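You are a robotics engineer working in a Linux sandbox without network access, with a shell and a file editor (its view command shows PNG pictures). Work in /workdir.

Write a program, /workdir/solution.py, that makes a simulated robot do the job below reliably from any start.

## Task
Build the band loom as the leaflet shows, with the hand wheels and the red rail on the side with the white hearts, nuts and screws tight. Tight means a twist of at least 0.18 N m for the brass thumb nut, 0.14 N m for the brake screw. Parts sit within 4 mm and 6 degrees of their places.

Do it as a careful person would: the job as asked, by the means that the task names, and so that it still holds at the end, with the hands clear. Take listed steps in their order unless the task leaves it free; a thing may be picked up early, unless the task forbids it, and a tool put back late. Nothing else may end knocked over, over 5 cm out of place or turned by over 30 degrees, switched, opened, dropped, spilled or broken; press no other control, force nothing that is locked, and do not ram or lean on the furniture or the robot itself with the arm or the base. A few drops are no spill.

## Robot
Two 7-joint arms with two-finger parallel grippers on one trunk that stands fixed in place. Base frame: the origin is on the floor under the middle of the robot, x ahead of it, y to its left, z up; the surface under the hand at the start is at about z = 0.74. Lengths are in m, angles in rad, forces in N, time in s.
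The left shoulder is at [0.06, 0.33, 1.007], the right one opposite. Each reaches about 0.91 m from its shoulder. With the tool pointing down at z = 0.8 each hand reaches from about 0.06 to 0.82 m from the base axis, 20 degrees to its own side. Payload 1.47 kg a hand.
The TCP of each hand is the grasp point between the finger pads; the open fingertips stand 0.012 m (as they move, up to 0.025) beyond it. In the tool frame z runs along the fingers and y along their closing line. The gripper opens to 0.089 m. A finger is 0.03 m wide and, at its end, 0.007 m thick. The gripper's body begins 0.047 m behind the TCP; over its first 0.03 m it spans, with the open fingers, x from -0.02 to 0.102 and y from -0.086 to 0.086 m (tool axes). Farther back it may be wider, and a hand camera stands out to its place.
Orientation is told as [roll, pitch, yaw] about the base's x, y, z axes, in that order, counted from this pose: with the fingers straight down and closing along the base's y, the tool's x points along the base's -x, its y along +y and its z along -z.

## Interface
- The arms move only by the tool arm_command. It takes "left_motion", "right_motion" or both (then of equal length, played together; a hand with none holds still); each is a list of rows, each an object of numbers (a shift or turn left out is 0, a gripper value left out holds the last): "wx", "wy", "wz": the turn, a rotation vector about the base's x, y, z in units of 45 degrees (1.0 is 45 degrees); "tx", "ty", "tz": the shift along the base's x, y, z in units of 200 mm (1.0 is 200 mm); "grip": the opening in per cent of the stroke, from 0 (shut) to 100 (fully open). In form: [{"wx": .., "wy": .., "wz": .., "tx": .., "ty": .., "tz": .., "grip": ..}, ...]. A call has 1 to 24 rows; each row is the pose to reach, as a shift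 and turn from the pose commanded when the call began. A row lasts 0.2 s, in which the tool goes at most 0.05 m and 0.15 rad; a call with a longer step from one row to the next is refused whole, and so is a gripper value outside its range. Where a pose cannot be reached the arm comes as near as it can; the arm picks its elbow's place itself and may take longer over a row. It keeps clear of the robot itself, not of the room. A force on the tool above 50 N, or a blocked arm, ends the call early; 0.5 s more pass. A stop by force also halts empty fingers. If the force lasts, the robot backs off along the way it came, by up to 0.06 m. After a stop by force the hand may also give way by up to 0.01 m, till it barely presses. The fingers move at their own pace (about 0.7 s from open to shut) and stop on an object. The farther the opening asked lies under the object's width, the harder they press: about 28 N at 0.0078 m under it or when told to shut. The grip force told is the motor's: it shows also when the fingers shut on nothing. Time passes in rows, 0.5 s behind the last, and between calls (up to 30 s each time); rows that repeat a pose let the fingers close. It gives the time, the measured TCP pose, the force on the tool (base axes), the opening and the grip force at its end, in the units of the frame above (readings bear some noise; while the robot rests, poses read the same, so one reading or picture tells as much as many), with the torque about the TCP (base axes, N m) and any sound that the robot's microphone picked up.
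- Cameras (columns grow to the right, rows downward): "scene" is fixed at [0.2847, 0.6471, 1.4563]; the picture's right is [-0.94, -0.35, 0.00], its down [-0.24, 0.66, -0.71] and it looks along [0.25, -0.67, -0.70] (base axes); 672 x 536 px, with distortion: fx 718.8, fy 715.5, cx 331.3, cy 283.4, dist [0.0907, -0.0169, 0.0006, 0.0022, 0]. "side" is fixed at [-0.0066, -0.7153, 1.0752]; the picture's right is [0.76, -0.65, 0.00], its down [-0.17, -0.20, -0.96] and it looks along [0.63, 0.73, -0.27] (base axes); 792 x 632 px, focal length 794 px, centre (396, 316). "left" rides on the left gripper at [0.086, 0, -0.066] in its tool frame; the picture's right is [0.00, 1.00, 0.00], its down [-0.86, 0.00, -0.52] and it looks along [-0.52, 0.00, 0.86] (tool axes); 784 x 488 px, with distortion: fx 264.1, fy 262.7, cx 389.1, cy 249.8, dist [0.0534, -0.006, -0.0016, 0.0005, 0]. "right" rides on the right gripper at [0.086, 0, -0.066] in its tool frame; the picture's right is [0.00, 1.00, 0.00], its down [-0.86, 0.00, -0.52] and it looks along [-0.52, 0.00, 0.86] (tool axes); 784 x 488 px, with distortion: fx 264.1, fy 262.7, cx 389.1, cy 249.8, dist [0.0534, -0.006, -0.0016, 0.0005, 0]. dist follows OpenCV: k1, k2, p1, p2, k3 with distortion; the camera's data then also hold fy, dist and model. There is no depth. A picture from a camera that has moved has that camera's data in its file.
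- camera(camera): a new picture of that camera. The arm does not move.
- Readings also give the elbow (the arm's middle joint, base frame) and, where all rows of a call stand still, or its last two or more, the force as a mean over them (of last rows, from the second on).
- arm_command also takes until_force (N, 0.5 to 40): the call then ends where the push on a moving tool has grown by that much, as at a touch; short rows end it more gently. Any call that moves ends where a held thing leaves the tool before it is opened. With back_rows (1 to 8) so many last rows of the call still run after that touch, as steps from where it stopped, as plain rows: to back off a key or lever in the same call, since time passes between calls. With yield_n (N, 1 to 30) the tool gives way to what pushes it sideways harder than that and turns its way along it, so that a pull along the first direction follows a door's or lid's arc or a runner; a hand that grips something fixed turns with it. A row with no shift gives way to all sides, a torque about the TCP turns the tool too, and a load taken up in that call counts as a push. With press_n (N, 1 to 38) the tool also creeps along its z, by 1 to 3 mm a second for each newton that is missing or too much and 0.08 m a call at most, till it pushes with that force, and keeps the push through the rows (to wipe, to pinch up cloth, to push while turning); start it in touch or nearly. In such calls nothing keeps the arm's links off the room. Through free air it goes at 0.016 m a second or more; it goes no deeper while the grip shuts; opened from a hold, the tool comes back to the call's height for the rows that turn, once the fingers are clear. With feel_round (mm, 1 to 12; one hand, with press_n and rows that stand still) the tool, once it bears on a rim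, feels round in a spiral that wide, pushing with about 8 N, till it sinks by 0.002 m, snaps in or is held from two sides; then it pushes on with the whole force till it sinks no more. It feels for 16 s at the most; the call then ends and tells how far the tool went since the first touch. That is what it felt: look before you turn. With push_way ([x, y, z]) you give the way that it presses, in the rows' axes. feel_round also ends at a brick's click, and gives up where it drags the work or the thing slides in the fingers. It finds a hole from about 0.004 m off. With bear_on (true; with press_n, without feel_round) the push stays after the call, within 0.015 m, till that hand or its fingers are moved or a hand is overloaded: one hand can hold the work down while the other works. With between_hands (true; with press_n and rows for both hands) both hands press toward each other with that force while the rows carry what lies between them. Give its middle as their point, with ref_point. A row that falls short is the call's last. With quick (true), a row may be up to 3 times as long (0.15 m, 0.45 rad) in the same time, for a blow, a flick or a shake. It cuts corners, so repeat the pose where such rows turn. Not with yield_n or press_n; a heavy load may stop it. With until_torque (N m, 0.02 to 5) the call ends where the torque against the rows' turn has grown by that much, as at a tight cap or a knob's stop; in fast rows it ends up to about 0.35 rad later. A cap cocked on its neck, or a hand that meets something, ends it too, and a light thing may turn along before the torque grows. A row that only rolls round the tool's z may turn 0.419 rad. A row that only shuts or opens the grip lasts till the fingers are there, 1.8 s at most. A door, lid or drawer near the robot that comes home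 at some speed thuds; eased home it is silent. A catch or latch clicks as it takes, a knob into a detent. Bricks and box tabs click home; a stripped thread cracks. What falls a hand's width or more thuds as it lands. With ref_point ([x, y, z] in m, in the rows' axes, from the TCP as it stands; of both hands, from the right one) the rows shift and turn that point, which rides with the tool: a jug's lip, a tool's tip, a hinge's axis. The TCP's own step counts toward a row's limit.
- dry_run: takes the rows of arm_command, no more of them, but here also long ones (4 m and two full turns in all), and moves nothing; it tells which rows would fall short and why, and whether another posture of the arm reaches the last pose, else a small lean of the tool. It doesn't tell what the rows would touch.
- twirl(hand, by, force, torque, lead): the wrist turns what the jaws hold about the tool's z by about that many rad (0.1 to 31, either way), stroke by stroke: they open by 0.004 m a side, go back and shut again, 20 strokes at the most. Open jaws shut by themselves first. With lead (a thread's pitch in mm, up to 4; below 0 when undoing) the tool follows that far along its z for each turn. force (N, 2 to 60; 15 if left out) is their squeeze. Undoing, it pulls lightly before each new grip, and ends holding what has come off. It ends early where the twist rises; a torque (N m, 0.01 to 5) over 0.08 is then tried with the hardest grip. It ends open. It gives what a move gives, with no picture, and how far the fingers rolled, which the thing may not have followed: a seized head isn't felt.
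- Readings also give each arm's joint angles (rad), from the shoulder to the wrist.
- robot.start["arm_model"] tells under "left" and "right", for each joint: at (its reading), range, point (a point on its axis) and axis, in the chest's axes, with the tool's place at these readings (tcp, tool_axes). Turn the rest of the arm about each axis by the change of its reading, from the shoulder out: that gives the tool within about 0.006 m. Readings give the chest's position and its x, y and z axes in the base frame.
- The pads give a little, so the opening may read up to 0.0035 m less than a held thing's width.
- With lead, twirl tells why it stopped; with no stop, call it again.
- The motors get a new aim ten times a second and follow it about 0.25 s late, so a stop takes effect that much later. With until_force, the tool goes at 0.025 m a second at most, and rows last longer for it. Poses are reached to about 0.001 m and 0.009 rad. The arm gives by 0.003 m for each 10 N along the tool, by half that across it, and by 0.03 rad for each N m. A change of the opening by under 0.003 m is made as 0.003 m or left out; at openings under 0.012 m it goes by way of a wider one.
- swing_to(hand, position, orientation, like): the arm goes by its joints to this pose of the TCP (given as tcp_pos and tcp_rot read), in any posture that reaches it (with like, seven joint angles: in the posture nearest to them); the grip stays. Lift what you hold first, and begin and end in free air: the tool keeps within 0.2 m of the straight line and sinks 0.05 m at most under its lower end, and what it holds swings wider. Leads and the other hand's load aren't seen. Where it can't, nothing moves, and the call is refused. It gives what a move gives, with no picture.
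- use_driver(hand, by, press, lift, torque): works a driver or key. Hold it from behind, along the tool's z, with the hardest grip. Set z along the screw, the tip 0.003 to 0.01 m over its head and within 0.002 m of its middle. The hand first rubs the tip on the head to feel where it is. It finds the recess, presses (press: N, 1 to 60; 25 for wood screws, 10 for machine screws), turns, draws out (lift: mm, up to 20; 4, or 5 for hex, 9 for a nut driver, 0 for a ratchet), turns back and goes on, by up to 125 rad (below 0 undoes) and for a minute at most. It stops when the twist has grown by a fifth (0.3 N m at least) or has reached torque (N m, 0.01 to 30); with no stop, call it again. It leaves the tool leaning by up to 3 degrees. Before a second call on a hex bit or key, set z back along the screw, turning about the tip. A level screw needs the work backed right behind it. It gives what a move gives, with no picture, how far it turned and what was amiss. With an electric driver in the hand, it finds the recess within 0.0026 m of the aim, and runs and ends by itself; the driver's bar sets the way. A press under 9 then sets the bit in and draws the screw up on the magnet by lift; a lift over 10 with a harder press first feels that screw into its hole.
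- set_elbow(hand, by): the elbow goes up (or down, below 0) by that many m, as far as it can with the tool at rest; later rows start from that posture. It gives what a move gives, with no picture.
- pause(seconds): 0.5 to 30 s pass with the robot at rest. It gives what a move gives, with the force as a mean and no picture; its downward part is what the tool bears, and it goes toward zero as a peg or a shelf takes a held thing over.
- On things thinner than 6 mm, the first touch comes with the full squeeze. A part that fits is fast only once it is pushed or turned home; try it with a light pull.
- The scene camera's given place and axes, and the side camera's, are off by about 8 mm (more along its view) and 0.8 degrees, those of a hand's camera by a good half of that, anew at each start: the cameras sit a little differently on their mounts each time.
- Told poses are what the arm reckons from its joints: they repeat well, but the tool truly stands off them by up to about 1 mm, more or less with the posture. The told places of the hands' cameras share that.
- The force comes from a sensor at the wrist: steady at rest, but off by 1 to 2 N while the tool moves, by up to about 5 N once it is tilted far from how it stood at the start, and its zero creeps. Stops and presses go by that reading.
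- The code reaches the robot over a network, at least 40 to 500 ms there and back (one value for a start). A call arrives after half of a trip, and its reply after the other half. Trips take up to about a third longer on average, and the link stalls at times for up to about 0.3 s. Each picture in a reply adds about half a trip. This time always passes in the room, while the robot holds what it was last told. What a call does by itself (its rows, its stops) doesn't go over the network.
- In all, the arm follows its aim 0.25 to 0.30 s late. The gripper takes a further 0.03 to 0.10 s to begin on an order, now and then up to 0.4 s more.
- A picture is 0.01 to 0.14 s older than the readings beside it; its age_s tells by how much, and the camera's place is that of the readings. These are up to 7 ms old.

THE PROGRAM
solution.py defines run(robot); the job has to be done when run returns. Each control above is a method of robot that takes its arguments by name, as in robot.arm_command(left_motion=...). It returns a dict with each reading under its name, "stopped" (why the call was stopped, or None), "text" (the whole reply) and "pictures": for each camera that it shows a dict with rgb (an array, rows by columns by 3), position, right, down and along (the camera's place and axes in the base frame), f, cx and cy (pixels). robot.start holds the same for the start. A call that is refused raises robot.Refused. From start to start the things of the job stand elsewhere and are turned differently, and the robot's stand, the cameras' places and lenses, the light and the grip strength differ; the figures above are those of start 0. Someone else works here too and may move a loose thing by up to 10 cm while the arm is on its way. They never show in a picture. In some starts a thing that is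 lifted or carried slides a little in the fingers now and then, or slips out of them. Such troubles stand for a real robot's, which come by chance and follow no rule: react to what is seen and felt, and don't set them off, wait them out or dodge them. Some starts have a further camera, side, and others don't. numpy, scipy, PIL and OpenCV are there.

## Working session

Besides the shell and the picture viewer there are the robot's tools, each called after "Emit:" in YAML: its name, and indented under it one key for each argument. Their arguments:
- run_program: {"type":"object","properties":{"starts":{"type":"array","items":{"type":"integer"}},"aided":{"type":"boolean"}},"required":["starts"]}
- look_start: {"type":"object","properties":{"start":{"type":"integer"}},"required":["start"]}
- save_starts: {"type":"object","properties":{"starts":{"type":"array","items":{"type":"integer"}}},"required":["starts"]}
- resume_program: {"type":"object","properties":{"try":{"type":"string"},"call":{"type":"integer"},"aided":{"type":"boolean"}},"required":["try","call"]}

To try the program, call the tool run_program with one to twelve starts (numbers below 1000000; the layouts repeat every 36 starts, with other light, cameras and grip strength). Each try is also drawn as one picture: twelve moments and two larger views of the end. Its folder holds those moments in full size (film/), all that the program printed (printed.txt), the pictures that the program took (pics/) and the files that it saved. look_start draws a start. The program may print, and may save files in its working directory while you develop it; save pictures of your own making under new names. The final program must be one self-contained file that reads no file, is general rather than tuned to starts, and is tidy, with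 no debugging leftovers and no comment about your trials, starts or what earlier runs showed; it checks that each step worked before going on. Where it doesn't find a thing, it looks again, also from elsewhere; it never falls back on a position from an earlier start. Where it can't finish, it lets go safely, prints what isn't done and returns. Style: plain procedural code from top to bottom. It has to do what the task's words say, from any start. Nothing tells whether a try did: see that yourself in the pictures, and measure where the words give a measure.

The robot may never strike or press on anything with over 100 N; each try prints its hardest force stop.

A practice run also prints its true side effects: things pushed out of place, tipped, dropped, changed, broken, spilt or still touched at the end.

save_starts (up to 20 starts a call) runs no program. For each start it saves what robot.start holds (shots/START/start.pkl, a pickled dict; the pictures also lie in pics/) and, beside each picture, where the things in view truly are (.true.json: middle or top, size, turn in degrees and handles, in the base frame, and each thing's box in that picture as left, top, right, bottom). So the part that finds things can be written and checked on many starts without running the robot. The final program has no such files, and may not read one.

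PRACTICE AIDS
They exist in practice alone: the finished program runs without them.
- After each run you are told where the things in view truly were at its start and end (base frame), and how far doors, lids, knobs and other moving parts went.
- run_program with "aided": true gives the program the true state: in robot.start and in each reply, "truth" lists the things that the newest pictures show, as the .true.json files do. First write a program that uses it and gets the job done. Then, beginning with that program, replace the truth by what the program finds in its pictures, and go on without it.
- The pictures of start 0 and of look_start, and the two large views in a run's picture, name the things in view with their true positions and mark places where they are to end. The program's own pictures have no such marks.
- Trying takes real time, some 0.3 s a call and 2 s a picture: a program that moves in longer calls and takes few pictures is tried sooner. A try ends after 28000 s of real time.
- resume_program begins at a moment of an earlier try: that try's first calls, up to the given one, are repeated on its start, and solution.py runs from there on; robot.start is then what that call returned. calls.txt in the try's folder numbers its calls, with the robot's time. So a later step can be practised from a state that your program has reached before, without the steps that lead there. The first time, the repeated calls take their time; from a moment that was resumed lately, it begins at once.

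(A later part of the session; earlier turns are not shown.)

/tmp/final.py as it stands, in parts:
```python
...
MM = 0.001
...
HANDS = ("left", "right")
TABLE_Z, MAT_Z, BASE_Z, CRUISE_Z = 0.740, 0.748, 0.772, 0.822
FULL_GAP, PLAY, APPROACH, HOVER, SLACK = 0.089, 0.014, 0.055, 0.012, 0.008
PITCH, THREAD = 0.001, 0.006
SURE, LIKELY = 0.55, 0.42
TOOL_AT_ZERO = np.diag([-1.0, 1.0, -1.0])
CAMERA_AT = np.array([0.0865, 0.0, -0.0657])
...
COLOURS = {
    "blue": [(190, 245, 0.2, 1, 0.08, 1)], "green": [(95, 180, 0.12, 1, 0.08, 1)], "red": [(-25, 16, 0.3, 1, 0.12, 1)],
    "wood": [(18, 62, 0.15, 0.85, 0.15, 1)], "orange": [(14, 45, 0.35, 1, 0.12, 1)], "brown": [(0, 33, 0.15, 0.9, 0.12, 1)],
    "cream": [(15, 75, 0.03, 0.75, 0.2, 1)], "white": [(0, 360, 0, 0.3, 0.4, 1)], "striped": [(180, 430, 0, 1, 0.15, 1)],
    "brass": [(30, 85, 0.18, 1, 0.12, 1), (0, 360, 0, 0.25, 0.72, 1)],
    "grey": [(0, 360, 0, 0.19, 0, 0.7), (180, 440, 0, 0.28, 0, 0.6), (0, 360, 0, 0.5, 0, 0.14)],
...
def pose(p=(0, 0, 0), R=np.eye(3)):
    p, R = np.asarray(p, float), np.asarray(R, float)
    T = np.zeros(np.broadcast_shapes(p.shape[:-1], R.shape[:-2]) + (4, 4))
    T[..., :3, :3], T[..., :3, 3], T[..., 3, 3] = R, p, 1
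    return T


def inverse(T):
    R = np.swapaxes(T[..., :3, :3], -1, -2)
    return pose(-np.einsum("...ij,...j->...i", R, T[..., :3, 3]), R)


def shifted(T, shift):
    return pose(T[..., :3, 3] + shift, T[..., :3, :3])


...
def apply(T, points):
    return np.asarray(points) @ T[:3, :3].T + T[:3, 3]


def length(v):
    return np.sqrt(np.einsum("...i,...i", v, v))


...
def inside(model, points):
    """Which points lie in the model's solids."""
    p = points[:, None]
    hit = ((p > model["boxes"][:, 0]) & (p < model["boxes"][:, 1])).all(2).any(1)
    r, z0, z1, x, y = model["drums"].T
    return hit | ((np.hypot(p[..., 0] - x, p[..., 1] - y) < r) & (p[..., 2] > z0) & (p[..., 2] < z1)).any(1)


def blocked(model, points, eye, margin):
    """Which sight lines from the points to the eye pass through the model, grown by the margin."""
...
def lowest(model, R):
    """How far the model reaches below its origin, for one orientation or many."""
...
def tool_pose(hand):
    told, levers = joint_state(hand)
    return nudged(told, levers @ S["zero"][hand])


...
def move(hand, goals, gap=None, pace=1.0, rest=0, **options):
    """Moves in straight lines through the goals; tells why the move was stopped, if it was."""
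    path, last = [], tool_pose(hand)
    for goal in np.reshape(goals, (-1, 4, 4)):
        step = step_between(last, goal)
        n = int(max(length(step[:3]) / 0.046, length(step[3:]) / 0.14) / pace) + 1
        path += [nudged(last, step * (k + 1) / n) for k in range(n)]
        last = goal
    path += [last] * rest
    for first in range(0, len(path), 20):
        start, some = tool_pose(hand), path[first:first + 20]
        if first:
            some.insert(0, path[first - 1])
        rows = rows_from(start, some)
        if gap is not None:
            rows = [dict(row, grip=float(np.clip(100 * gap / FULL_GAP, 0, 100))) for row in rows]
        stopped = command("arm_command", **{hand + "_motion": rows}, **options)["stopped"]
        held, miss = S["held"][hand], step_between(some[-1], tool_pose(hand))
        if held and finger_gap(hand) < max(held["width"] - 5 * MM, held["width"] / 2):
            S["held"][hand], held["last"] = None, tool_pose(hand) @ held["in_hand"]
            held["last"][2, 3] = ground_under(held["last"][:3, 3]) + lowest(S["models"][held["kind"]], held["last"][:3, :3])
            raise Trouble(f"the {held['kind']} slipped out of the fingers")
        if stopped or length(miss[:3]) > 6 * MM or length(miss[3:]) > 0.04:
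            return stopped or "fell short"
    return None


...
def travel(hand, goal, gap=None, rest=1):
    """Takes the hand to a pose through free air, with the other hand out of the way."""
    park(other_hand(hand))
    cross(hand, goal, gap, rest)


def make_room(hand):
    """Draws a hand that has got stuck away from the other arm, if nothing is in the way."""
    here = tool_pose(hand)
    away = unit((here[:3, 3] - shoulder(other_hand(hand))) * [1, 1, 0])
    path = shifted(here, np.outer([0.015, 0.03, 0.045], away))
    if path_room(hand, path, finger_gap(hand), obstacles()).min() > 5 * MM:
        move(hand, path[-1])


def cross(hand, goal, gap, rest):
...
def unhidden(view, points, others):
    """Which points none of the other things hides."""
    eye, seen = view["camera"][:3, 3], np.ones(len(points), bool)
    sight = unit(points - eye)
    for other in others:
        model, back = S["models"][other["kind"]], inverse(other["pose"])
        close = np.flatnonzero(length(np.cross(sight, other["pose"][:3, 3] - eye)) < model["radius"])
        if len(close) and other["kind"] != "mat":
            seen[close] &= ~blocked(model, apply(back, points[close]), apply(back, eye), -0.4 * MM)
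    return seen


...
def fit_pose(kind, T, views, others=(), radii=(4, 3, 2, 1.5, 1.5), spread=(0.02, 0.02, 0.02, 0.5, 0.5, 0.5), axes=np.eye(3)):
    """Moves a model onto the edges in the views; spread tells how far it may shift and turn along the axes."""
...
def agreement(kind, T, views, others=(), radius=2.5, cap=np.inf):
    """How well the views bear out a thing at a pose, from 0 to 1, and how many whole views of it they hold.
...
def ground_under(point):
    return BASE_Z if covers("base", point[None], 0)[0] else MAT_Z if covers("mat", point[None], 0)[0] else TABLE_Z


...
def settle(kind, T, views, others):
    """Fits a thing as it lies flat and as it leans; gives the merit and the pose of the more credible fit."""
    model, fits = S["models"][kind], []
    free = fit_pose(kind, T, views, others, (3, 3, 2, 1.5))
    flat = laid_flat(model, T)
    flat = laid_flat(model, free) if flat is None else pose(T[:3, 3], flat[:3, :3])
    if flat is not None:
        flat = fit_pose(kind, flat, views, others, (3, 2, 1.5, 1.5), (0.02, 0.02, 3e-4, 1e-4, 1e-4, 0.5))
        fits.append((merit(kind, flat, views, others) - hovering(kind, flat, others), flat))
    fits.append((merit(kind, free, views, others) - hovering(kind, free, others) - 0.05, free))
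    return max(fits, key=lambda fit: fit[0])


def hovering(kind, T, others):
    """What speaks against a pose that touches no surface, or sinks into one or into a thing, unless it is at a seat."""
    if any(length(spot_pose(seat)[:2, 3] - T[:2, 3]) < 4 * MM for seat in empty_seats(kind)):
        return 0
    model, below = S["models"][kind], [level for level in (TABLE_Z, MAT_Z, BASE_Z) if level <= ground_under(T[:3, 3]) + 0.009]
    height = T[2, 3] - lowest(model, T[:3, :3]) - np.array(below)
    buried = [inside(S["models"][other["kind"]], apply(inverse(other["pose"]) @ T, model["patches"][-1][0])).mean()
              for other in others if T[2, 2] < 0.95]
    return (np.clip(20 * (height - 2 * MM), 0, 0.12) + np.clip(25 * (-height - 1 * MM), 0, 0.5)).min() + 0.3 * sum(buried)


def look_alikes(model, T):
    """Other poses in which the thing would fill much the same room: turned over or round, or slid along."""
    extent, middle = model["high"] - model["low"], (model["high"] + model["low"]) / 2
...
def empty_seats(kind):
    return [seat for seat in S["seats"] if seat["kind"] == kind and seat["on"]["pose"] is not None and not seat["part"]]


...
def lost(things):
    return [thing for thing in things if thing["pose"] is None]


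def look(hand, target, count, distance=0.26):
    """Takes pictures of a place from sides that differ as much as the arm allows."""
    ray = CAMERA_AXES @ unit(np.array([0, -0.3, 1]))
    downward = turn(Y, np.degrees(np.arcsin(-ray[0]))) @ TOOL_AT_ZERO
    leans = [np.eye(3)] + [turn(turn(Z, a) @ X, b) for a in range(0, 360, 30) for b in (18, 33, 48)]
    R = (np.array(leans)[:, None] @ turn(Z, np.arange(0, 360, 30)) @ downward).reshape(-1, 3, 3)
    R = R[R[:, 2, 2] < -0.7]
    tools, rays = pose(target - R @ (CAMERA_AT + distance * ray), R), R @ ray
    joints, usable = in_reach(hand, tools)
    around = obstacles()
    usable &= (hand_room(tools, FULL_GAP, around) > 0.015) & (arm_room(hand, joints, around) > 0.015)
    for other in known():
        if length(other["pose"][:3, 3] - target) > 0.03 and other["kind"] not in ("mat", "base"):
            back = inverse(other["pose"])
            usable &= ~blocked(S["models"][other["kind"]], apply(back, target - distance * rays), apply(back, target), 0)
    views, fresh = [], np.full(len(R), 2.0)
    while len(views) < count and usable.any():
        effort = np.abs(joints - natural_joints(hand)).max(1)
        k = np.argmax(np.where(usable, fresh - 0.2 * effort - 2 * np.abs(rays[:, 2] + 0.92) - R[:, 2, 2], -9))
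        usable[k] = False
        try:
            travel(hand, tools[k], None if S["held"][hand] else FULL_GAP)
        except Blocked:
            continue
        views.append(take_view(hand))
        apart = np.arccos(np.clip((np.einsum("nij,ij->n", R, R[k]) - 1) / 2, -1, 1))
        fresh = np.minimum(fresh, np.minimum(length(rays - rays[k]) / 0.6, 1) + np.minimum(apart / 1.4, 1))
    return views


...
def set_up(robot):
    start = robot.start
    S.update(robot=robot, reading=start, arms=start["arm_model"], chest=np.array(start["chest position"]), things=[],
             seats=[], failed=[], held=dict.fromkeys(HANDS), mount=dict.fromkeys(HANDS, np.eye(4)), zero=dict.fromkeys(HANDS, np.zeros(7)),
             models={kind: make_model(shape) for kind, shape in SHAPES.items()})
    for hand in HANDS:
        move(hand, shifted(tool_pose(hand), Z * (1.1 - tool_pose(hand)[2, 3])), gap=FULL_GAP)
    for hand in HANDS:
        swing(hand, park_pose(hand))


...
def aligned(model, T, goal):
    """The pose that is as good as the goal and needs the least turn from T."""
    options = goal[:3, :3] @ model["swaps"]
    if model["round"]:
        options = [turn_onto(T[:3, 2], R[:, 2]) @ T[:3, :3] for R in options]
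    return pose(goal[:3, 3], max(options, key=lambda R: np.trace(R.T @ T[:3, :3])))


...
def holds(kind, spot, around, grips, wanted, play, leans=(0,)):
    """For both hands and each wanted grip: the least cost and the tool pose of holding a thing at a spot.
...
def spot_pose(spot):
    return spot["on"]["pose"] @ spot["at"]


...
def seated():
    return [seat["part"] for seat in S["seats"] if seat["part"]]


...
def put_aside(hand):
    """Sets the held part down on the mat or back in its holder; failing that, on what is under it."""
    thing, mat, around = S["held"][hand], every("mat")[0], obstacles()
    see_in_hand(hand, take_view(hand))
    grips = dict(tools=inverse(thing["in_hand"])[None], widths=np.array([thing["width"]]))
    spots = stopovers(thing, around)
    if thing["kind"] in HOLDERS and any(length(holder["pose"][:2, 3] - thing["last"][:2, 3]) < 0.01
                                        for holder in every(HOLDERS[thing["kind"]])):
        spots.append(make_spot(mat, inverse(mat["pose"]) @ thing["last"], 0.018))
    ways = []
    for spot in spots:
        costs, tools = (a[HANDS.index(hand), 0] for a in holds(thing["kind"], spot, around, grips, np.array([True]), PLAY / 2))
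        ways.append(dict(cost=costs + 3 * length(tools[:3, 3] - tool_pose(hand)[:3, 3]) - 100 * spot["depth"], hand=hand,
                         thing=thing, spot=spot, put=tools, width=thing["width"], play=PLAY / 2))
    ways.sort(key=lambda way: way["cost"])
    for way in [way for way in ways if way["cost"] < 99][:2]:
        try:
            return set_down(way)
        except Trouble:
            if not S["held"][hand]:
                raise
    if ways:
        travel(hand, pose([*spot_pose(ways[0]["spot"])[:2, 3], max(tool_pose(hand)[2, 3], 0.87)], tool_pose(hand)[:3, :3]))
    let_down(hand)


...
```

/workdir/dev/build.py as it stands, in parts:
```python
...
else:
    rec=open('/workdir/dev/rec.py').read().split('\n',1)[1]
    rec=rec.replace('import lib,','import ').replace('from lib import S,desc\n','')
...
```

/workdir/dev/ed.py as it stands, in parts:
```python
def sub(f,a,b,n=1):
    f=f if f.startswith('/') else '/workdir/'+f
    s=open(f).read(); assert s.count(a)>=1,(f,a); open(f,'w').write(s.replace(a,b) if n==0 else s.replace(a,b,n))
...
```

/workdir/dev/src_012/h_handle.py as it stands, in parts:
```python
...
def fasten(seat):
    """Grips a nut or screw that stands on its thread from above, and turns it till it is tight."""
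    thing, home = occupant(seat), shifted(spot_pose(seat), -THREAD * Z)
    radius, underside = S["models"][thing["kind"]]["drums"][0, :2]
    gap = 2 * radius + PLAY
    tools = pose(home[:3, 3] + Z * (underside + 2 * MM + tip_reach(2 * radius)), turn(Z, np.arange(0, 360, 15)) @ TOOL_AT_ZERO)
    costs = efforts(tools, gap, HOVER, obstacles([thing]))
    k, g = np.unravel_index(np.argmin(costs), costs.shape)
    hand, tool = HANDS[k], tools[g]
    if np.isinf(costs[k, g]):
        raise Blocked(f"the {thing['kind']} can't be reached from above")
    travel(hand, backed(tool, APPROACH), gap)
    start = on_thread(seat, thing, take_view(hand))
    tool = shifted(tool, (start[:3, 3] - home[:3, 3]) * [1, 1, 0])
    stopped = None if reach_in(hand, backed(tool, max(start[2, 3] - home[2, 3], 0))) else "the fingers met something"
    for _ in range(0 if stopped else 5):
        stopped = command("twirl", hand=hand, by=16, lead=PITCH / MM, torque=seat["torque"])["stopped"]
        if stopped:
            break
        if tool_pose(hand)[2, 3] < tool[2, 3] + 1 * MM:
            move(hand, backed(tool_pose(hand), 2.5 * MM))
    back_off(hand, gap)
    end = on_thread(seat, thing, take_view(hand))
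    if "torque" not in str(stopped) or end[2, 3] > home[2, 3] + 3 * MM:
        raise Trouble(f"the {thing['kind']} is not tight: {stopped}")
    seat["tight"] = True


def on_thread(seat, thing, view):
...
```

```bash
cd /workdir && for f in src/*.py; do awk -v f=$f 'length>120 && !/^ *(log|checkpoint)\(/{print f":"NR": "$0}' $f; done; grep -n "log(\|checkpoint(\|say(\|desc(" /tmp/final.py; which pyflakes flake8 pycodestyle; cat dev/undef.py
```

```text
src/a_head.py:90:     "wood": [(18, 62, 0.15, 0.85, 0.15, 1)], "orange": [(14, 45, 0.35, 1, 0.12, 1)], "brown": [(0, 33, 0.15, 0.9, 0.12, 1)],
src/a_head.py:91:     "cream": [(15, 75, 0.03, 0.75, 0.2, 1)], "white": [(0, 360, 0, 0.3, 0.4, 1)], "striped": [(180, 430, 0, 1, 0.15, 1)],
src/c_arm.py:95:     T = pose(reading[hand + "_tcp_pos"], Rotation.from_euler("xyz", reading[hand + "_tcp_rot"]).as_matrix() @ TOOL_AT_ZERO)
src/c_arm.py:146:             held["last"][2, 3] = ground_under(held["last"][:3, 3]) + lowest(S["models"][held["kind"]], held["last"][:3, :3])
src/c_arm.py:188:         under = max(under, *([start[2, 3], goal[2, 3]] - ends[:, 2, 3] + lowest(S["models"][held["kind"]], ends[:, :3, :3])))
src/d_see.py:14:     view = dict(hand=hand, told=tool, levers=levers, on_tool=inverse(tool) @ pose(picture["position"], axes), gap=gap, f=f,
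src/d_see.py:50:     return image[np.clip(uv[..., 1] + 0.5, 0, height - 1).astype(int), np.clip(uv[..., 0] + 0.5, 0, width - 1).astype(int)]
src/d_see.py:64:     return np.array([cv2.convertScaleAbs(np.minimum(cv2.distanceTransform(a, cv2.DIST_L2, 3), 63), alpha=4) for a in away])
src/d_see.py:137: def fit_pose(kind, T, views, others=(), radii=(4, 3, 2, 1.5, 1.5), spread=(0.02, 0.02, 0.02, 0.5, 0.5, 0.5), axes=np.eye(3)):
src/e_find.py:53:                     covered = cv2.fillConvexPoly(np.zeros(depth.shape, np.uint8), cv2.convexHull(uv.astype(np.int32)), 1)
src/e_find.py:151:     model, below = S["models"][kind], [level for level in (TABLE_Z, MAT_Z, BASE_Z) if level <= ground_under(T[:3, 3]) + 0.009]
src/e_find.py:155:     return (np.clip(20 * (height - 2 * MM), 0, 0.12) + np.clip(25 * (-height - 1 * MM), 0, 0.5)).min() + 0.3 * sum(buried)
src/e_find.py:179:         within = blocked(model, local, 9 * other["pose"][2, :3], 0) if other["kind"] == "leaflet" else inside(model, local)
src/e_find.py:196:     """Sets of poses near a place: where lost things of this kind were, and from down in each empty seat up to its rim."""
src/e_find.py:230:         found.append(dict(kind=kind, pose=T, merit=score, views=[dict(view, distances=None, depth=None, nearest=None) for view in near[:4]]))
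src/e_find.py:288:             usable &= ~blocked(S["models"][other["kind"]], apply(back, target - distance * rays), apply(back, target), 0)
src/e_find.py:317:                 by_joints = -e["by_thing"] @ np.c_[shift + np.cross(spin, base["pose"][:3, 3] - view["tool"][:3, 3]), spin].T
src/e_find.py:318:                 J = np.hstack([e["by_thing"]] + [np.c_[e["by_camera"], by_joints] * (view["hand"] == hand) for hand in HANDS])
src/f_survey.py:8:              seats=[], failed=[], held=dict.fromkeys(HANDS), mount=dict.fromkeys(HANDS, np.eye(4)), zero=dict.fromkeys(HANDS, np.zeros(7)),
src/f_survey.py:79:         worst = min(agreement("base", base["pose"], [view for view in views if view["hand"] == hand])[0] for hand in HANDS)
src/g_plan.py:25:             found += [(T, width, 0.25 * broadest / min(area, broadest) + offset * (4 + 50 * offset) + 50 * abs(aside), aside == 0)
src/g_plan.py:53:     """For both hands, what it costs to work at each tool pose: coming along the fingers, closing, and going straight up."""
src/g_plan.py:69:             strain = 0.02 * joints[0, :, 6] ** 2 + 0.1 * joints[0, :, 4] ** 2 + 2 * np.maximum(0.9 - joints[..., 3].min(0), 0)
src/g_plan.py:208:             if room.min() < np.clip(room[0] - 2 * MM, -7 * MM, -2 * MM) or ground_under(T[:3, 3] + 1.3 * shifts[-1]) != ground:
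src/h_handle.py:25:     parts = [(part["kind"], part["pose"]) for part in seated()] + [(part["kind"], part["last"]) for part in lost(S["things"])]
src/h_handle.py:47:     T = fit_pose(kind, thing["pose"], views, others, (6, 4, 3, 2, 1.5, 1.5), (0.002, 0.002, give / 20, give, give, 0.05))
src/h_handle.py:113:     """Looks at the loom from several sides, follows it if it was moved, and checks the parts that could have left it."""
src/h_handle.py:333:         costs, tools = (a[HANDS.index(hand), 0] for a in holds(thing["kind"], spot, around, grips, np.array([True]), PLAY / 2))
src/h_handle.py:334:         ways.append(dict(cost=costs + 3 * length(tools[:3, 3] - tool_pose(hand)[:3, 3]) - 100 * spot["depth"], hand=hand,
src/h_handle.py:344:         travel(hand, pose([*spot_pose(ways[0]["spot"])[:2, 3], max(tool_pose(hand)[2, 3], 0.87)], tool_pose(hand)[:3, :3]))
src/h_handle.py:403:     seat["tight"], thing["pose"] = True, aligned(S["models"][kind], thing["pose"], shifted(spot_pose(seat), -THREAD * Z))
src/h_handle.py:415:     fits = [fit_pose(kind, shifted(axis, -drop * Z), [view], others, (4, 3, 2, 1.5, 1.5), (4e-4, 4e-4, 0.004, 0.01, 0.01, 1e-4))
"""names used but never defined in the joined source"""
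import ast,glob,builtins,sys
src=open(sys.argv[1]).read() if len(sys.argv)>1 else ''.join(open(f).read() for f in sorted(glob.glob('/workdir/src/*.py')))
t=ast.parse(src); top=set(dir(builtins))
def stores(n):
    s=set()
    for m in ast.walk(n):
        if isinstance(m,ast.Name) and isinstance(m.ctx,ast.Store): s.add(m.id)
        elif isinstance(m,ast.arg): s.add(m.arg)
        elif isinstance(m,(ast.FunctionDef,ast.ClassDef)): s.add(m.name)
        elif isinstance(m,ast.alias): s.add(m.asname or m.name)
        elif isinstance(m,ast.ExceptHandler) and m.name: s.add(m.name)
    return s
for n in t.body: top|={n.name} if isinstance(n,(ast.FunctionDef,ast.ClassDef)) else stores(n)
used=set()
for n in t.body:
    L={m.id for m in ast.walk(n) if isinstance(m,ast.Name) and isinstance(m.ctx,ast.Load)}; used|=L
    u=L-top-stores(n)-{'log','desc','checkpoint','say'}
    if u: print('undefined',getattr(n,'name',''),u)
    if isinstance(n,ast.FunctionDef):
        un=stores(n)-L-{n.name,'_'}
        if un: print('unused local',n.name,un)
print('unused',top-set(dir(builtins))-used)which: no pyflakes in (/usr/local/sbin:/usr/local/bin:/usr/sbin:/usr/bin:/sbin:/bin)
which: no flake8 in (/usr/local/sbin:/usr/local/bin:/usr/sbin:/usr/bin:/sbin:/bin)
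which: no pycodestyle in (/usr/local/sbin:/usr/local/bin:/usr/sbin:/usr/bin:/sbin:/bin)
```

```bash
cd /workdir && cat > /tmp/e8.py <<'EOF'
import sys; sys.path.insert(0,'/workdir/dev')
from ed import *
sub('src/a_head.py','''    "wood": [(18, 62, 0.15, 0.85, 0.15, 1)], "orange": [(14, 45, 0.35, 1, 0.12, 1)], "brown": [(0, 33, 0.15, 0.9, 0.12, 1)],
    "cream": [(15, 75, 0.03, 0.75, 0.2, 1)], "white": [(0, 360, 0, 0.3, 0.4, 1)], "striped": [(180, 430, 0, 1, 0.15, 1)],
''','''    "wood": [(18, 62, 0.15, 0.85, 0.15, 1)],
    "orange": [(14, 45, 0.35, 1, 0.12, 1)],
    "brown": [(0, 33, 0.15, 0.9, 0.12, 1)],
    "cream": [(15, 75, 0.03, 0.75, 0.2, 1)],
    "white": [(0, 360, 0, 0.3, 0.4, 1)],
    "striped": [(180, 430, 0, 1, 0.15, 1)],
''')
sub('src/a_head.py','''    "blue": [(190, 245, 0.2, 1, 0.08, 1)], "green": [(95, 180, 0.12, 1, 0.08, 1)], "red": [(-25, 16, 0.3, 1, 0.12, 1)],
''','''    "blue": [(190, 245, 0.2, 1, 0.08, 1)],
    "green": [(95, 180, 0.12, 1, 0.08, 1)],
    "red": [(-25, 16, 0.3, 1, 0.12, 1)],
''')
sub('src/a_head.py','''TABLE_Z, MAT_Z, BASE_Z, CRUISE_Z = 0.740, 0.748, 0.772, 0.822
FULL_GAP, PLAY, APPROACH, HOVER, SLACK = 0.089, 0.014, 0.055, 0.012, 0.008
PITCH, THREAD = 0.001, 0.006
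SURE, LIKELY = 0.55, 0.42
''','''TABLE_Z, MAT_Z, BASE_Z = 0.740, 0.748, 0.772
CRUISE_Z = 0.822  # the lowest level at which things are carried
FULL_GAP = 0.089
PLAY = 0.014  # how much wider than a part the fingers open
APPROACH = 0.055  # the straight last stretch to a grip
HOVER = 0.012  # how far over its place a part is lined up
SLACK = 0.008  # a part that ends no more than this too high has entered its seat
PITCH, THREAD = 0.001, 0.006  # the threads' pitch and their length till tight
SURE, LIKELY = 0.55, 0.42  # how well a model has to agree with the pictures
''')
sub('src/a_head.py','''S = {}
''','''# The state of the work: the robot's last readings, its calibration, the things, the seats and what each hand holds.
S = {}
''')
sub('src/c_arm.py','''    T = pose(reading[hand + "_tcp_pos"], Rotation.from_euler("xyz", reading[hand + "_tcp_rot"]).as_matrix() @ TOOL_AT_ZERO)
''','''    R = Rotation.from_euler("xyz", reading[hand + "_tcp_rot"]).as_matrix()
    T = pose(reading[hand + "_tcp_pos"], R @ TOOL_AT_ZERO)
''')
sub('src/c_arm.py','''            S["held"][hand], held["last"] = None, tool_pose(hand) @ held["in_hand"]
            held["last"][2, 3] = ground_under(held["last"][:3, 3]) + lowest(S["models"][held["kind"]], held["last"][:3, :3])
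''','''            T = tool_pose(hand) @ held["in_hand"]
            T[2, 3] = ground_under(T[:3, 3]) + lowest(S["models"][held["kind"]], T[:3, :3])
            S["held"][hand], held["last"] = None, T
''')
sub('src/c_arm.py','''        under = max(under, *([start[2, 3], goal[2, 3]] - ends[:, 2, 3] + lowest(S["models"][held["kind"]], ends[:, :3, :3])))
''','''        bottoms = ends[:, 2, 3] - lowest(S["models"][held["kind"]], ends[:, :3, :3])
        under = max(under, start[2, 3] - bottoms[0], goal[2, 3] - bottoms[1])
''')
sub('src/d_see.py','''axes), gap=gap, f=f,
                centre=np.array''','''axes),
                gap=gap, f=f, centre=np.array''')
sub('src/d_see.py','''    return image[np.clip(uv[..., 1] + 0.5, 0, height - 1).astype(int), np.clip(uv[..., 0] + 0.5, 0, width - 1).astype(int)]
''','''    rows, columns = np.clip(uv[..., 1] + 0.5, 0, height - 1), np.clip(uv[..., 0] + 0.5, 0, width - 1)
    return image[rows.astype(int), columns.astype(int)]
''')
sub('src/d_see.py','''    return np.array([cv2.convertScaleAbs(np.minimum(cv2.distanceTransform(a, cv2.DIST_L2, 3), 63), alpha=4) for a in away])
''','''    distances = (np.minimum(cv2.distanceTransform(a, cv2.DIST_L2, 3), 63) for a in away)
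    return np.array([cv2.convertScaleAbs(d, alpha=4) for d in distances])
''')
sub('src/d_see.py','''0.5, 0.5, 0.5), axes=np.eye(3)):''','''0.5, 0.5, 0.5),
             axes=np.eye(3)):''')
sub('src/e_find.py','''                    covered = cv2.fillConvexPoly(np.zeros(depth.shape, np.uint8), cv2.convexHull(uv.astype(np.int32)), 1)
                    np.minimum(depth, local[:, 2].max(), out=depth, where=covered > 0)
''','''                    hull = cv2.fillConvexPoly(np.zeros(depth.shape, np.uint8), cv2.convexHull(uv.astype(np.int32)), 1)
                    np.minimum(depth, local[:, 2].max(), out=depth, where=hull > 0)
''')
put('src/e_find.py','hovering','''
def hovering(kind, T, others):
    """What speaks against a pose that touches no surface, or sinks into one or into a thing, unless it is at a seat."""
    if any(length(spot_pose(seat)[:2, 3] - T[:2, 3]) < 4 * MM for seat in empty_seats(kind)):
        return 0
    model = S["models"][kind]
    below = [level for level in (TABLE_Z, MAT_Z, BASE_Z) if level <= ground_under(T[:3, 3]) + 0.009]
    height = T[2, 3] - lowest(model, T[:3, :3]) - np.array(below)
    off_ground = np.clip(20 * (height - 2 * MM), 0, 0.12) + np.clip(25 * (-height - 1 * MM), 0, 0.5)
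    buried = [inside(S["models"][other["kind"]], apply(inverse(other["pose"]) @ T, model["patches"][-1][0])).mean()
              for other in others if T[2, 2] < 0.95]
    return off_ground.min() + 0.3 * sum(buried)
''')
sub('src/e_find.py','''        within = blocked(model, local, 9 * other["pose"][2, :3], 0) if other["kind"] == "leaflet" else inside(model, local)
''','''        zenith = 9 * other["pose"][2, :3]
        within = blocked(model, local, zenith, 0) if other["kind"] == "leaflet" else inside(model, local)
''')
sub('src/e_find.py','''"""Sets of poses near a place: where lost things of this kind were, and from down in each empty seat up to its rim."""''','''"""Sets of poses near a place: where lost things of this kind were, and at all depths in each empty seat."""''')
sub('src/e_find.py','''        found.append(dict(kind=kind, pose=T, merit=score, views=[dict(view, distances=None, depth=None, nearest=None) for view in near[:4]]))
''','''        plain = [dict(view, distances=None, depth=None, nearest=None) for view in near[:4]]
        found.append(dict(kind=kind, pose=T, merit=score, views=plain))
''')
sub('src/e_find.py','''            back = inverse(other["pose"])
            usable &= ~blocked(S["models"][other["kind"]], apply(back, target - distance * rays), apply(back, target), 0)
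''','''            model, back = S["models"][other["kind"]], inverse(other["pose"])
            usable &= ~blocked(model, apply(back, target - distance * rays), apply(back, target), 0)
''')
sub('src/e_find.py','''                by_joints = -e["by_thing"] @ np.c_[shift + np.cross(spin, base["pose"][:3, 3] - view["tool"][:3, 3]), spin].T
                J = np.hstack([e["by_thing"]] + [np.c_[e["by_camera"], by_joints] * (view["hand"] == hand) for hand in HANDS])
''','''                shift = shift + np.cross(spin, base["pose"][:3, 3] - view["tool"][:3, 3])
                by_arm = np.c_[e["by_camera"], -e["by_thing"] @ np.c_[shift, spin].T]
                J = np.hstack([e["by_thing"]] + [by_arm * (view["hand"] == hand) for hand in HANDS])
''')
sub('src/f_survey.py','''    S.update(robot=robot, reading=start, arms=start["arm_model"], chest=np.array(start["chest position"]), things=[],
             seats=[], failed=[], held=dict.fromkeys(HANDS), mount=dict.fromkeys(HANDS, np.eye(4)), zero=dict.fromkeys(HANDS, np.zeros(7)),
''','''    S.update(robot=robot, reading=start, arms=start["arm_model"], chest=np.array(start["chest position"]),
             things=[], seats=[], failed=[], held=dict.fromkeys(HANDS),
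             mount=dict.fromkeys(HANDS, np.eye(4)), zero=dict.fromkeys(HANDS, np.zeros(7)),
''')
sub('src/f_survey.py','''        worst = min(agreement("base", base["pose"], [view for view in views if view["hand"] == hand])[0] for hand in HANDS)
''','''        worst = min(agreement("base", base["pose"], [view for view in views if view["hand"] == hand])[0]
                    for hand in HANDS)
''')
sub('src/g_plan.py','''            found += [(T, width, 0.25 * broadest / min(area, broadest) + offset * (4 + 50 * offset) + 50 * abs(aside), aside == 0)
                      for T, area, offset, aside in rows if area > 0.15 * broadest]
''','''            for T, area, offset, aside in rows:
                if area > 0.15 * broadest:
                    cost = 0.25 * broadest / min(area, broadest) + offset * (4 + 50 * offset) + 50 * abs(aside)
                    found.append((T, width, cost, aside == 0))
''')
sub('src/g_plan.py','what it costs to work at each tool pose: coming along the fingers, closing, and going straight up.','what it costs to work at each tool pose: coming along the fingers, closing and going up.')
sub('src/g_plan.py','''            strain = 0.02 * joints[0, :, 6] ** 2 + 0.1 * joints[0, :, 4] ** 2 + 2 * np.maximum(0.9 - joints[..., 3].min(0), 0)
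''','''            strain = 0.02 * joints[0, :, 6] ** 2 + 0.1 * joints[0, :, 4] ** 2
            strain += 2 * np.maximum(0.9 - joints[..., 3].min(0), 0)
''')
sub('src/g_plan.py','''            if room.min() < np.clip(room[0] - 2 * MM, -7 * MM, -2 * MM) or ground_under(T[:3, 3] + 1.3 * shifts[-1]) != ground:
''','''            jams = room.min() < np.clip(room[0] - 2 * MM, -7 * MM, -2 * MM)
            if jams or ground_under(T[:3, 3] + 1.3 * shifts[-1]) != ground:
''')
sub('src/h_handle.py','''    parts = [(part["kind"], part["pose"]) for part in seated()] + [(part["kind"], part["last"]) for part in lost(S["things"])]
''','''    parts = [(part["kind"], part["pose"]) for part in seated()]
    parts += [(part["kind"], part["last"]) for part in lost(S["things"])]
''')
sub('src/h_handle.py','''    T = fit_pose(kind, thing["pose"], views, others, (6, 4, 3, 2, 1.5, 1.5), (0.002, 0.002, give / 20, give, give, 0.05))
''','''    spread = (0.002, 0.002, give / 20, give, give, 0.05)
    T = fit_pose(kind, thing["pose"], views, others, (6, 4, 3, 2, 1.5, 1.5), spread)
''')
sub('src/h_handle.py','follows it if it was moved, and checks the parts that could have left it.','follows it if it was moved, and checks the parts that may have left it.')
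sub('src/h_handle.py','''        costs, tools = (a[HANDS.index(hand), 0] for a in holds(thing["kind"], spot, around, grips, np.array([True]), PLAY / 2))
        ways.append(dict(cost=costs + 3 * length(tools[:3, 3] - tool_pose(hand)[:3, 3]) - 100 * spot["depth"], hand=hand,
                         thing=thing, spot=spot, put=tools, width=thing["width"], play=PLAY / 2))
''','''        costs, tools = holds(thing["kind"], spot, around, grips, np.array([True]), PLAY / 2)
        cost, put = costs[HANDS.index(hand), 0], tools[HANDS.index(hand), 0]
        cost += 3 * length(put[:3, 3] - here[:3, 3]) - 100 * spot["depth"]
        ways.append(dict(cost=cost, hand=hand, thing=thing, spot=spot, put=put, width=thing["width"], play=PLAY / 2))
''')
sub('src/h_handle.py','''    ways = []
    for spot in spots:''','''    here, ways = tool_pose(hand), []
    for spot in spots:''')
sub('src/h_handle.py','''        travel(hand, pose([*spot_pose(ways[0]["spot"])[:2, 3], max(tool_pose(hand)[2, 3], 0.87)], tool_pose(hand)[:3, :3]))
''','''        here = tool_pose(hand)
        travel(hand, pose([*spot_pose(ways[0]["spot"])[:2, 3], max(here[2, 3], CRUISE_Z + 0.048)], here[:3, :3]))
''')
sub('src/h_handle.py','''    seat["tight"], thing["pose"] = True, aligned(S["models"][kind], thing["pose"], shifted(spot_pose(seat), -THREAD * Z))
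''','''    seat["tight"] = True
    thing["pose"] = aligned(S["models"][kind], thing["pose"], shifted(spot_pose(seat), -THREAD * Z))
''')
sub('src/h_handle.py','''    fits = [fit_pose(kind, shifted(axis, -drop * Z), [view], others, (4, 3, 2, 1.5, 1.5), (4e-4, 4e-4, 0.004, 0.01, 0.01, 1e-4))
''','''    spread = (4e-4, 4e-4, 0.004, 0.01, 0.01, 1e-4)
    fits = [fit_pose(kind, shifted(axis, -drop * Z), [view], others, spread=spread)
''')
EOF
python3 /tmp/e8.py && python3 dev/build.py final /tmp/final.py && python3 dev/undef.py /tmp/final.py; awk 'length>120' /tmp/final.py; sed -n '/^def way_out/,/^def refit/p' /tmp/final.py | head -40; sed -n '/^def work_on/,$p' /tmp/final.py
```

```text
unused {'run'}
def way_out(thing):
    """The best push that takes a part from where there is no room for a grip into the open."""
    kind, T, around = thing["kind"], thing["last"], obstacles([thing])
    model, grips, ways = S["models"][kind], grips_of(kind), []
    ground, along = ground_under(T[:3, 3]), max(T[:2, :3].T * (model["high"] - model["low"])[:, None], key=length)
    tall = around[0][:, 2, 3] + (np.abs(around[0][:, 2, :3]) * around[1]).sum(1) > ground + 4 * MM
    for heading in turn(Z, np.degrees(np.arctan2(along[1], along[0])) + np.arange(0, 360, 45)):
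        tools, on_top = touches(model, T, heading)
        for distance in (0.03, 0.06, 0.1):
            shifts = np.outer(np.linspace(0, distance, 11), heading[:, 0])
            room = gaps(placed_boxes(model, shifted(T, shifts)), (around[0][tall], around[1][tall])).min(1)
            jams = room.min() < np.clip(room[0] - 2 * MM, -7 * MM, -2 * MM)
            if jams or ground_under(T[:3, 3] + 1.3 * shifts[-1]) != ground:
                break
            costs = np.max([efforts(shifted(tools, shift), 0, 0, HOVER, around) for shift in shifts[::2]], 0)
            costs += on_top * (1 + 30 * length(backed(tools, -tip_reach(0))[:, :2, 3] - T[:2, 3]))
            k, g = np.unravel_index(np.argmin(costs), costs.shape)
            if np.isinf(costs[k, g]):
                break
            end = make_spot(dict(pose=shifted(T, shifts[-1])), np.eye(4), 0.018)
            choice = np.isfinite(holds(kind, end, around, grips, grips["centred"], PLAY)[0]).sum()
            ways.append(dict(worth=np.log1p(choice) + 30 * room[-1] - 15 * distance - costs[k, g] / 2, hand=HANDS[k],
                             tool=tools[g], on_top=on_top[g], shift=shifts[-1]))
    if not ways:
        raise Blocked(f"there is no room to grip the {kind} or to push it")
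    return max(ways, key=lambda way: way["worth"])


# ---------------------------------------------------------------- keeping track

def seated():
    return [seat["part"] for seat in S["seats"] if seat["part"]]


def claim(thing):
    """Notes the seat in which a thing sits, or on whose thread it stands."""
    model = S["models"][thing["kind"]]
    for seat in empty_seats(thing["kind"]):
        goal = spot_pose(seat)
        x, y, z = thing["pose"][:3, 3] - goal[:3, 3]
def work_on(seat):
    """Makes one move toward a seat: tightens its part, brings one to it, or sets one down for a better grip."""
    if seat["part"]:
        return fasten(seat)
    parts = loose(every(seat["kind"]))
    way = plan(parts, seat)
    if way["cost"] > 99 or way["thing"].get("doubts", 0) > 4:
        part = way["thing"] if way["cost"] < 99 else min(parts, key=lambda part: (part.get("doubts", 0), part["merit"]))
        lose(part)
        if part.get("doubts"):
            push_free(part)
        raise Blocked(f"no way to grip the {seat['kind']} was found")
    end = way["take"]
    try:
        pick_up(way)
        end = way["put"]
        set_down(way)
    except Trouble as trouble:
        if isinstance(trouble, Blocked) or S["held"][way["hand"]]:
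            S["failed"].append((way["hand"], end))
        raise


def build():
    """Takes the leaflet's steps in their order, and after a mishap goes on from how things then stand."""
    for _ in range(120):
        try:
            recover()
            if not undone():
                check_loom()
                return
            work_on(undone()[0])
        except (Trouble, S["robot"].Refused) as trouble:
            print("Trying again:", trouble)
            seat = (undone() or S["seats"][-1:])[0]
            seat["mishaps"] += 1
            if seat["mishaps"] > 14:
                raise
    raise Trouble("there were too many moves")


def clear_hands():
    """Sets down what is still held, and takes both hands away from the work."""
    for hand in HANDS:
        for step in (put_aside, let_down, park):
            try:
                if S["held"][hand] or step is park:
                    step(hand)
            except (Trouble, S["robot"].Refused) as trouble:
                print("While clearing the hands:", trouble)


def run(robot):
    try:
        set_up(robot)
        find_parts(look_round())
        S["seats"] = seats()
        build()
    except (Trouble, robot.Refused) as trouble:
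        print("Giving up:", trouble)
    clear_hands()
    left = [seat["kind"] for seat in undone()] if S["seats"] else ["all parts"]
    print("Not done: " + ", ".join(left) if left else "The loom is built.")
```

```bash
cd /workdir && ls && ls runs | tail -5 && wc -l src/*.py && cat src/i_task.py | tail -150
```

```text
dev
pics
runs
shots
solution.py
src
start0
025_start248
025_start249
025_start250
025_start251
drops
   173 src/a_head.py
   179 src/b_model.py
   257 src/c_arm.py
   184 src/d_see.py
   331 src/e_find.py
   145 src/f_survey.py
   225 src/g_plan.py
   429 src/h_handle.py
   103 src/i_task.py
  2026 total


# ---------------------------------------------------------------- the loom

def seats():
    """The leaflet's steps 2 to 9: where each part goes, how far it slides in, and the twist that makes it tight."""
    base, rail = every("base")[0], every("red rail")[0]
    along, across = turn(Z, 90), turn(Y, 90)
    rows = [("notched post", base, (x, y, 18), along, 16, 0) for y in (-110, 110) for x in (68, -68)]
    rows += [("grooved post", base, (x, 0, 18), turn(Z, -90 * np.sign(x)), 105, 0) for x in (59, -59)]
    rows += [("warp beam", base, (0, 110, 38), across, 20, 0), ("cloth beam", base, (0, -110, 38), across, 20, 0)]
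    rows += [("red rail", base, (-68, 0, 55), along, 37, 0), ("blue rail", base, (68, 0, 55), along, 37, 0)]
    rows += [("washer", base, (x, 0, 68), along, 25, 0) for x in (68, -68)]
    rows += [("nut", base, (x, 0, 85), along, 11, 0.26) for x in (68, -68)]
    rows += [("screw", rail, (x, 0, 11), along, 14, 0.2) for x in (110, -110)]
    rows += [("heddle", base, (0, 0, 45), along, 53, 0)]
    return [make_spot(on, pose(np.array(at) * MM, R), depth * MM, kind=kind, torque=torque,
                      part=None, tight=not torque, turned=0, mishaps=0)
            for kind, on, at, R, depth, torque in rows]


def undone():
    return [seat for seat in S["seats"] if not (seat["part"] and seat["tight"])]


def recover():
    """Empties the hands and finds what is missing, after a look at the loom if it may have been pushed."""
    missing = [thing["last"][:3, 3] for thing in lost(S["things"])]
    if any(S["held"].values()) or (missing and covers("base", np.array(missing), 0.02).any()):
        check_loom()
    for hand in HANDS:
        if S["held"][hand]:
            put_aside(hand)
    for thing in lost(S["things"]):
        find_again(thing)


def work_on(seat):
    """Makes one move toward a seat: tightens its part, brings one to it, or sets one down for a better grip."""
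    if seat["part"]:
        return fasten(seat)
    parts = loose(every(seat["kind"]))
    way = plan(parts, seat)
    if way["cost"] > 99 or way["thing"].get("doubts", 0) > 4:
        part = way["thing"] if way["cost"] < 99 else min(parts, key=lambda part: (part.get("doubts", 0), part["merit"]))
        lose(part)
        if part.get("doubts"):
            push_free(part)
        raise Blocked(f"no way to grip the {seat['kind']} was found")
    log("PLAN", seat["kind"], way["hand"], round(way["cost"], 1), "final" if way["spot"] is seat else "stop")
    end = way["take"]
    try:
        pick_up(way)
        end = way["put"]
        set_down(way)
    except Trouble as trouble:
        if isinstance(trouble, Blocked) or S["held"][way["hand"]]:
            S["failed"].append((way["hand"], end))
        raise


def build():
    """Takes the leaflet's steps in their order, and after a mishap goes on from how things then stand."""
    for _ in range(120):
        try:
            recover()
            if not undone():
                check_loom()
                return
            checkpoint(undone()[0]["kind"])
            work_on(undone()[0])
        except (Trouble, S["robot"].Refused) as trouble:
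            say("Trying again:", trouble)
            log("TROUBLE", trouble)
            seat = (undone() or S["seats"][-1:])[0]
            seat["mishaps"] += 1
            if seat["mishaps"] > 14:
                raise
    raise Trouble("there were too many moves")


def clear_hands():
    """Sets down what is still held, and takes both hands away from the work."""
    for hand in HANDS:
        for step in (put_aside, let_down, park):
            try:
                if S["held"][hand] or step is park:
                    step(hand)
            except (Trouble, S["robot"].Refused) as trouble:
                print("While clearing the hands:", trouble)


def run(robot):
    try:
        set_up(robot)
        find_parts(look_round())
        S["seats"] = seats()
        build()
    except (Trouble, robot.Refused) as trouble:
        print("Giving up:", trouble)
    clear_hands()
    left = [seat["kind"] for seat in undone()] if S["seats"] else ["all parts"]
    print("Not done: " + ", ".join(left) if left else "The loom is built.")
```

```bash
cd /workdir && python3 - <<'E'
p='src/i_task.py'
s=open(p).read()
s=s.replace('''    except (Trouble, robot.Refused) as trouble:
        print("Giving up:", trouble)
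''','''    except Exception as trouble:
        print(f"Giving up ({type(trouble).__name__}):", trouble)
''')
open(p,'w').write(s)
E
grep -n '"seats"' src/*.py | head; cat dev/build.py; python3 dev/build.py final && python3 dev/undef.py; wc solution.py; grep -n "truth\|log(\|checkpoint\|open(" solution.py | head
```

```text
src/e_find.py:195:    return [seat for seat in S["seats"] if seat["kind"] == kind and seat["on"]["pose"] is not None and not seat["part"]]
src/h_handle.py:6:    return [seat["part"] for seat in S["seats"] if seat["part"]]
src/h_handle.py:76:    for seat in S["seats"]:
src/h_handle.py:125:    parts = [seat["part"] for seat in S["seats"] if seat["part"] and not (seat["torque"] and seat["tight"])]
src/i_task.py:23:    return [seat for seat in S["seats"] if not (seat["part"] and seat["tight"])]
src/i_task.py:75:            seat = (undone() or S["seats"][-1:])[0]
src/i_task.py:97:        S["seats"] = seats()
src/i_task.py:102:    left = [seat["kind"] for seat in undone()] if S["seats"] else ["all parts"]
"""build.py final|dev -> /workdir/solution.py"""
import sys,glob,re
src=''.join(open(f).read() for f in sorted(glob.glob('/workdir/src/*.py')))
if sys.argv[1]=='final':
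    lines=[l for l in src.split('\n') if not re.match(r'\s*(log|checkpoint)\(',l)]
    src='\n'.join(lines).replace('say(','print(')
    src=re.sub(r'\n+(# -{20})',r'\n\n\n\1',src)
else:
    rec=open('/workdir/dev/rec.py').read().split('\n',1)[1]
    rec=rec.replace('import lib,','import ').replace('from lib import S,desc\n','')
    rec=re.sub(r'^lib\.(\w+)=\1\n','',rec,flags=re.M).replace('lib.','')
    desc=re.search(r'^def desc.*?\n.*?\n',open('/workdir/dev/lib.py').read(),re.M|re.S)[0]
    src+='\n\n'+desc+rec+'\n_run=run\ndef run(robot): guarded(_run,robot)\n'
open(sys.argv[2] if len(sys.argv)>2 else '/workdir/solution.py','w').write(src)
unused {'run'}
  2014  13367 102177 solution.py
```

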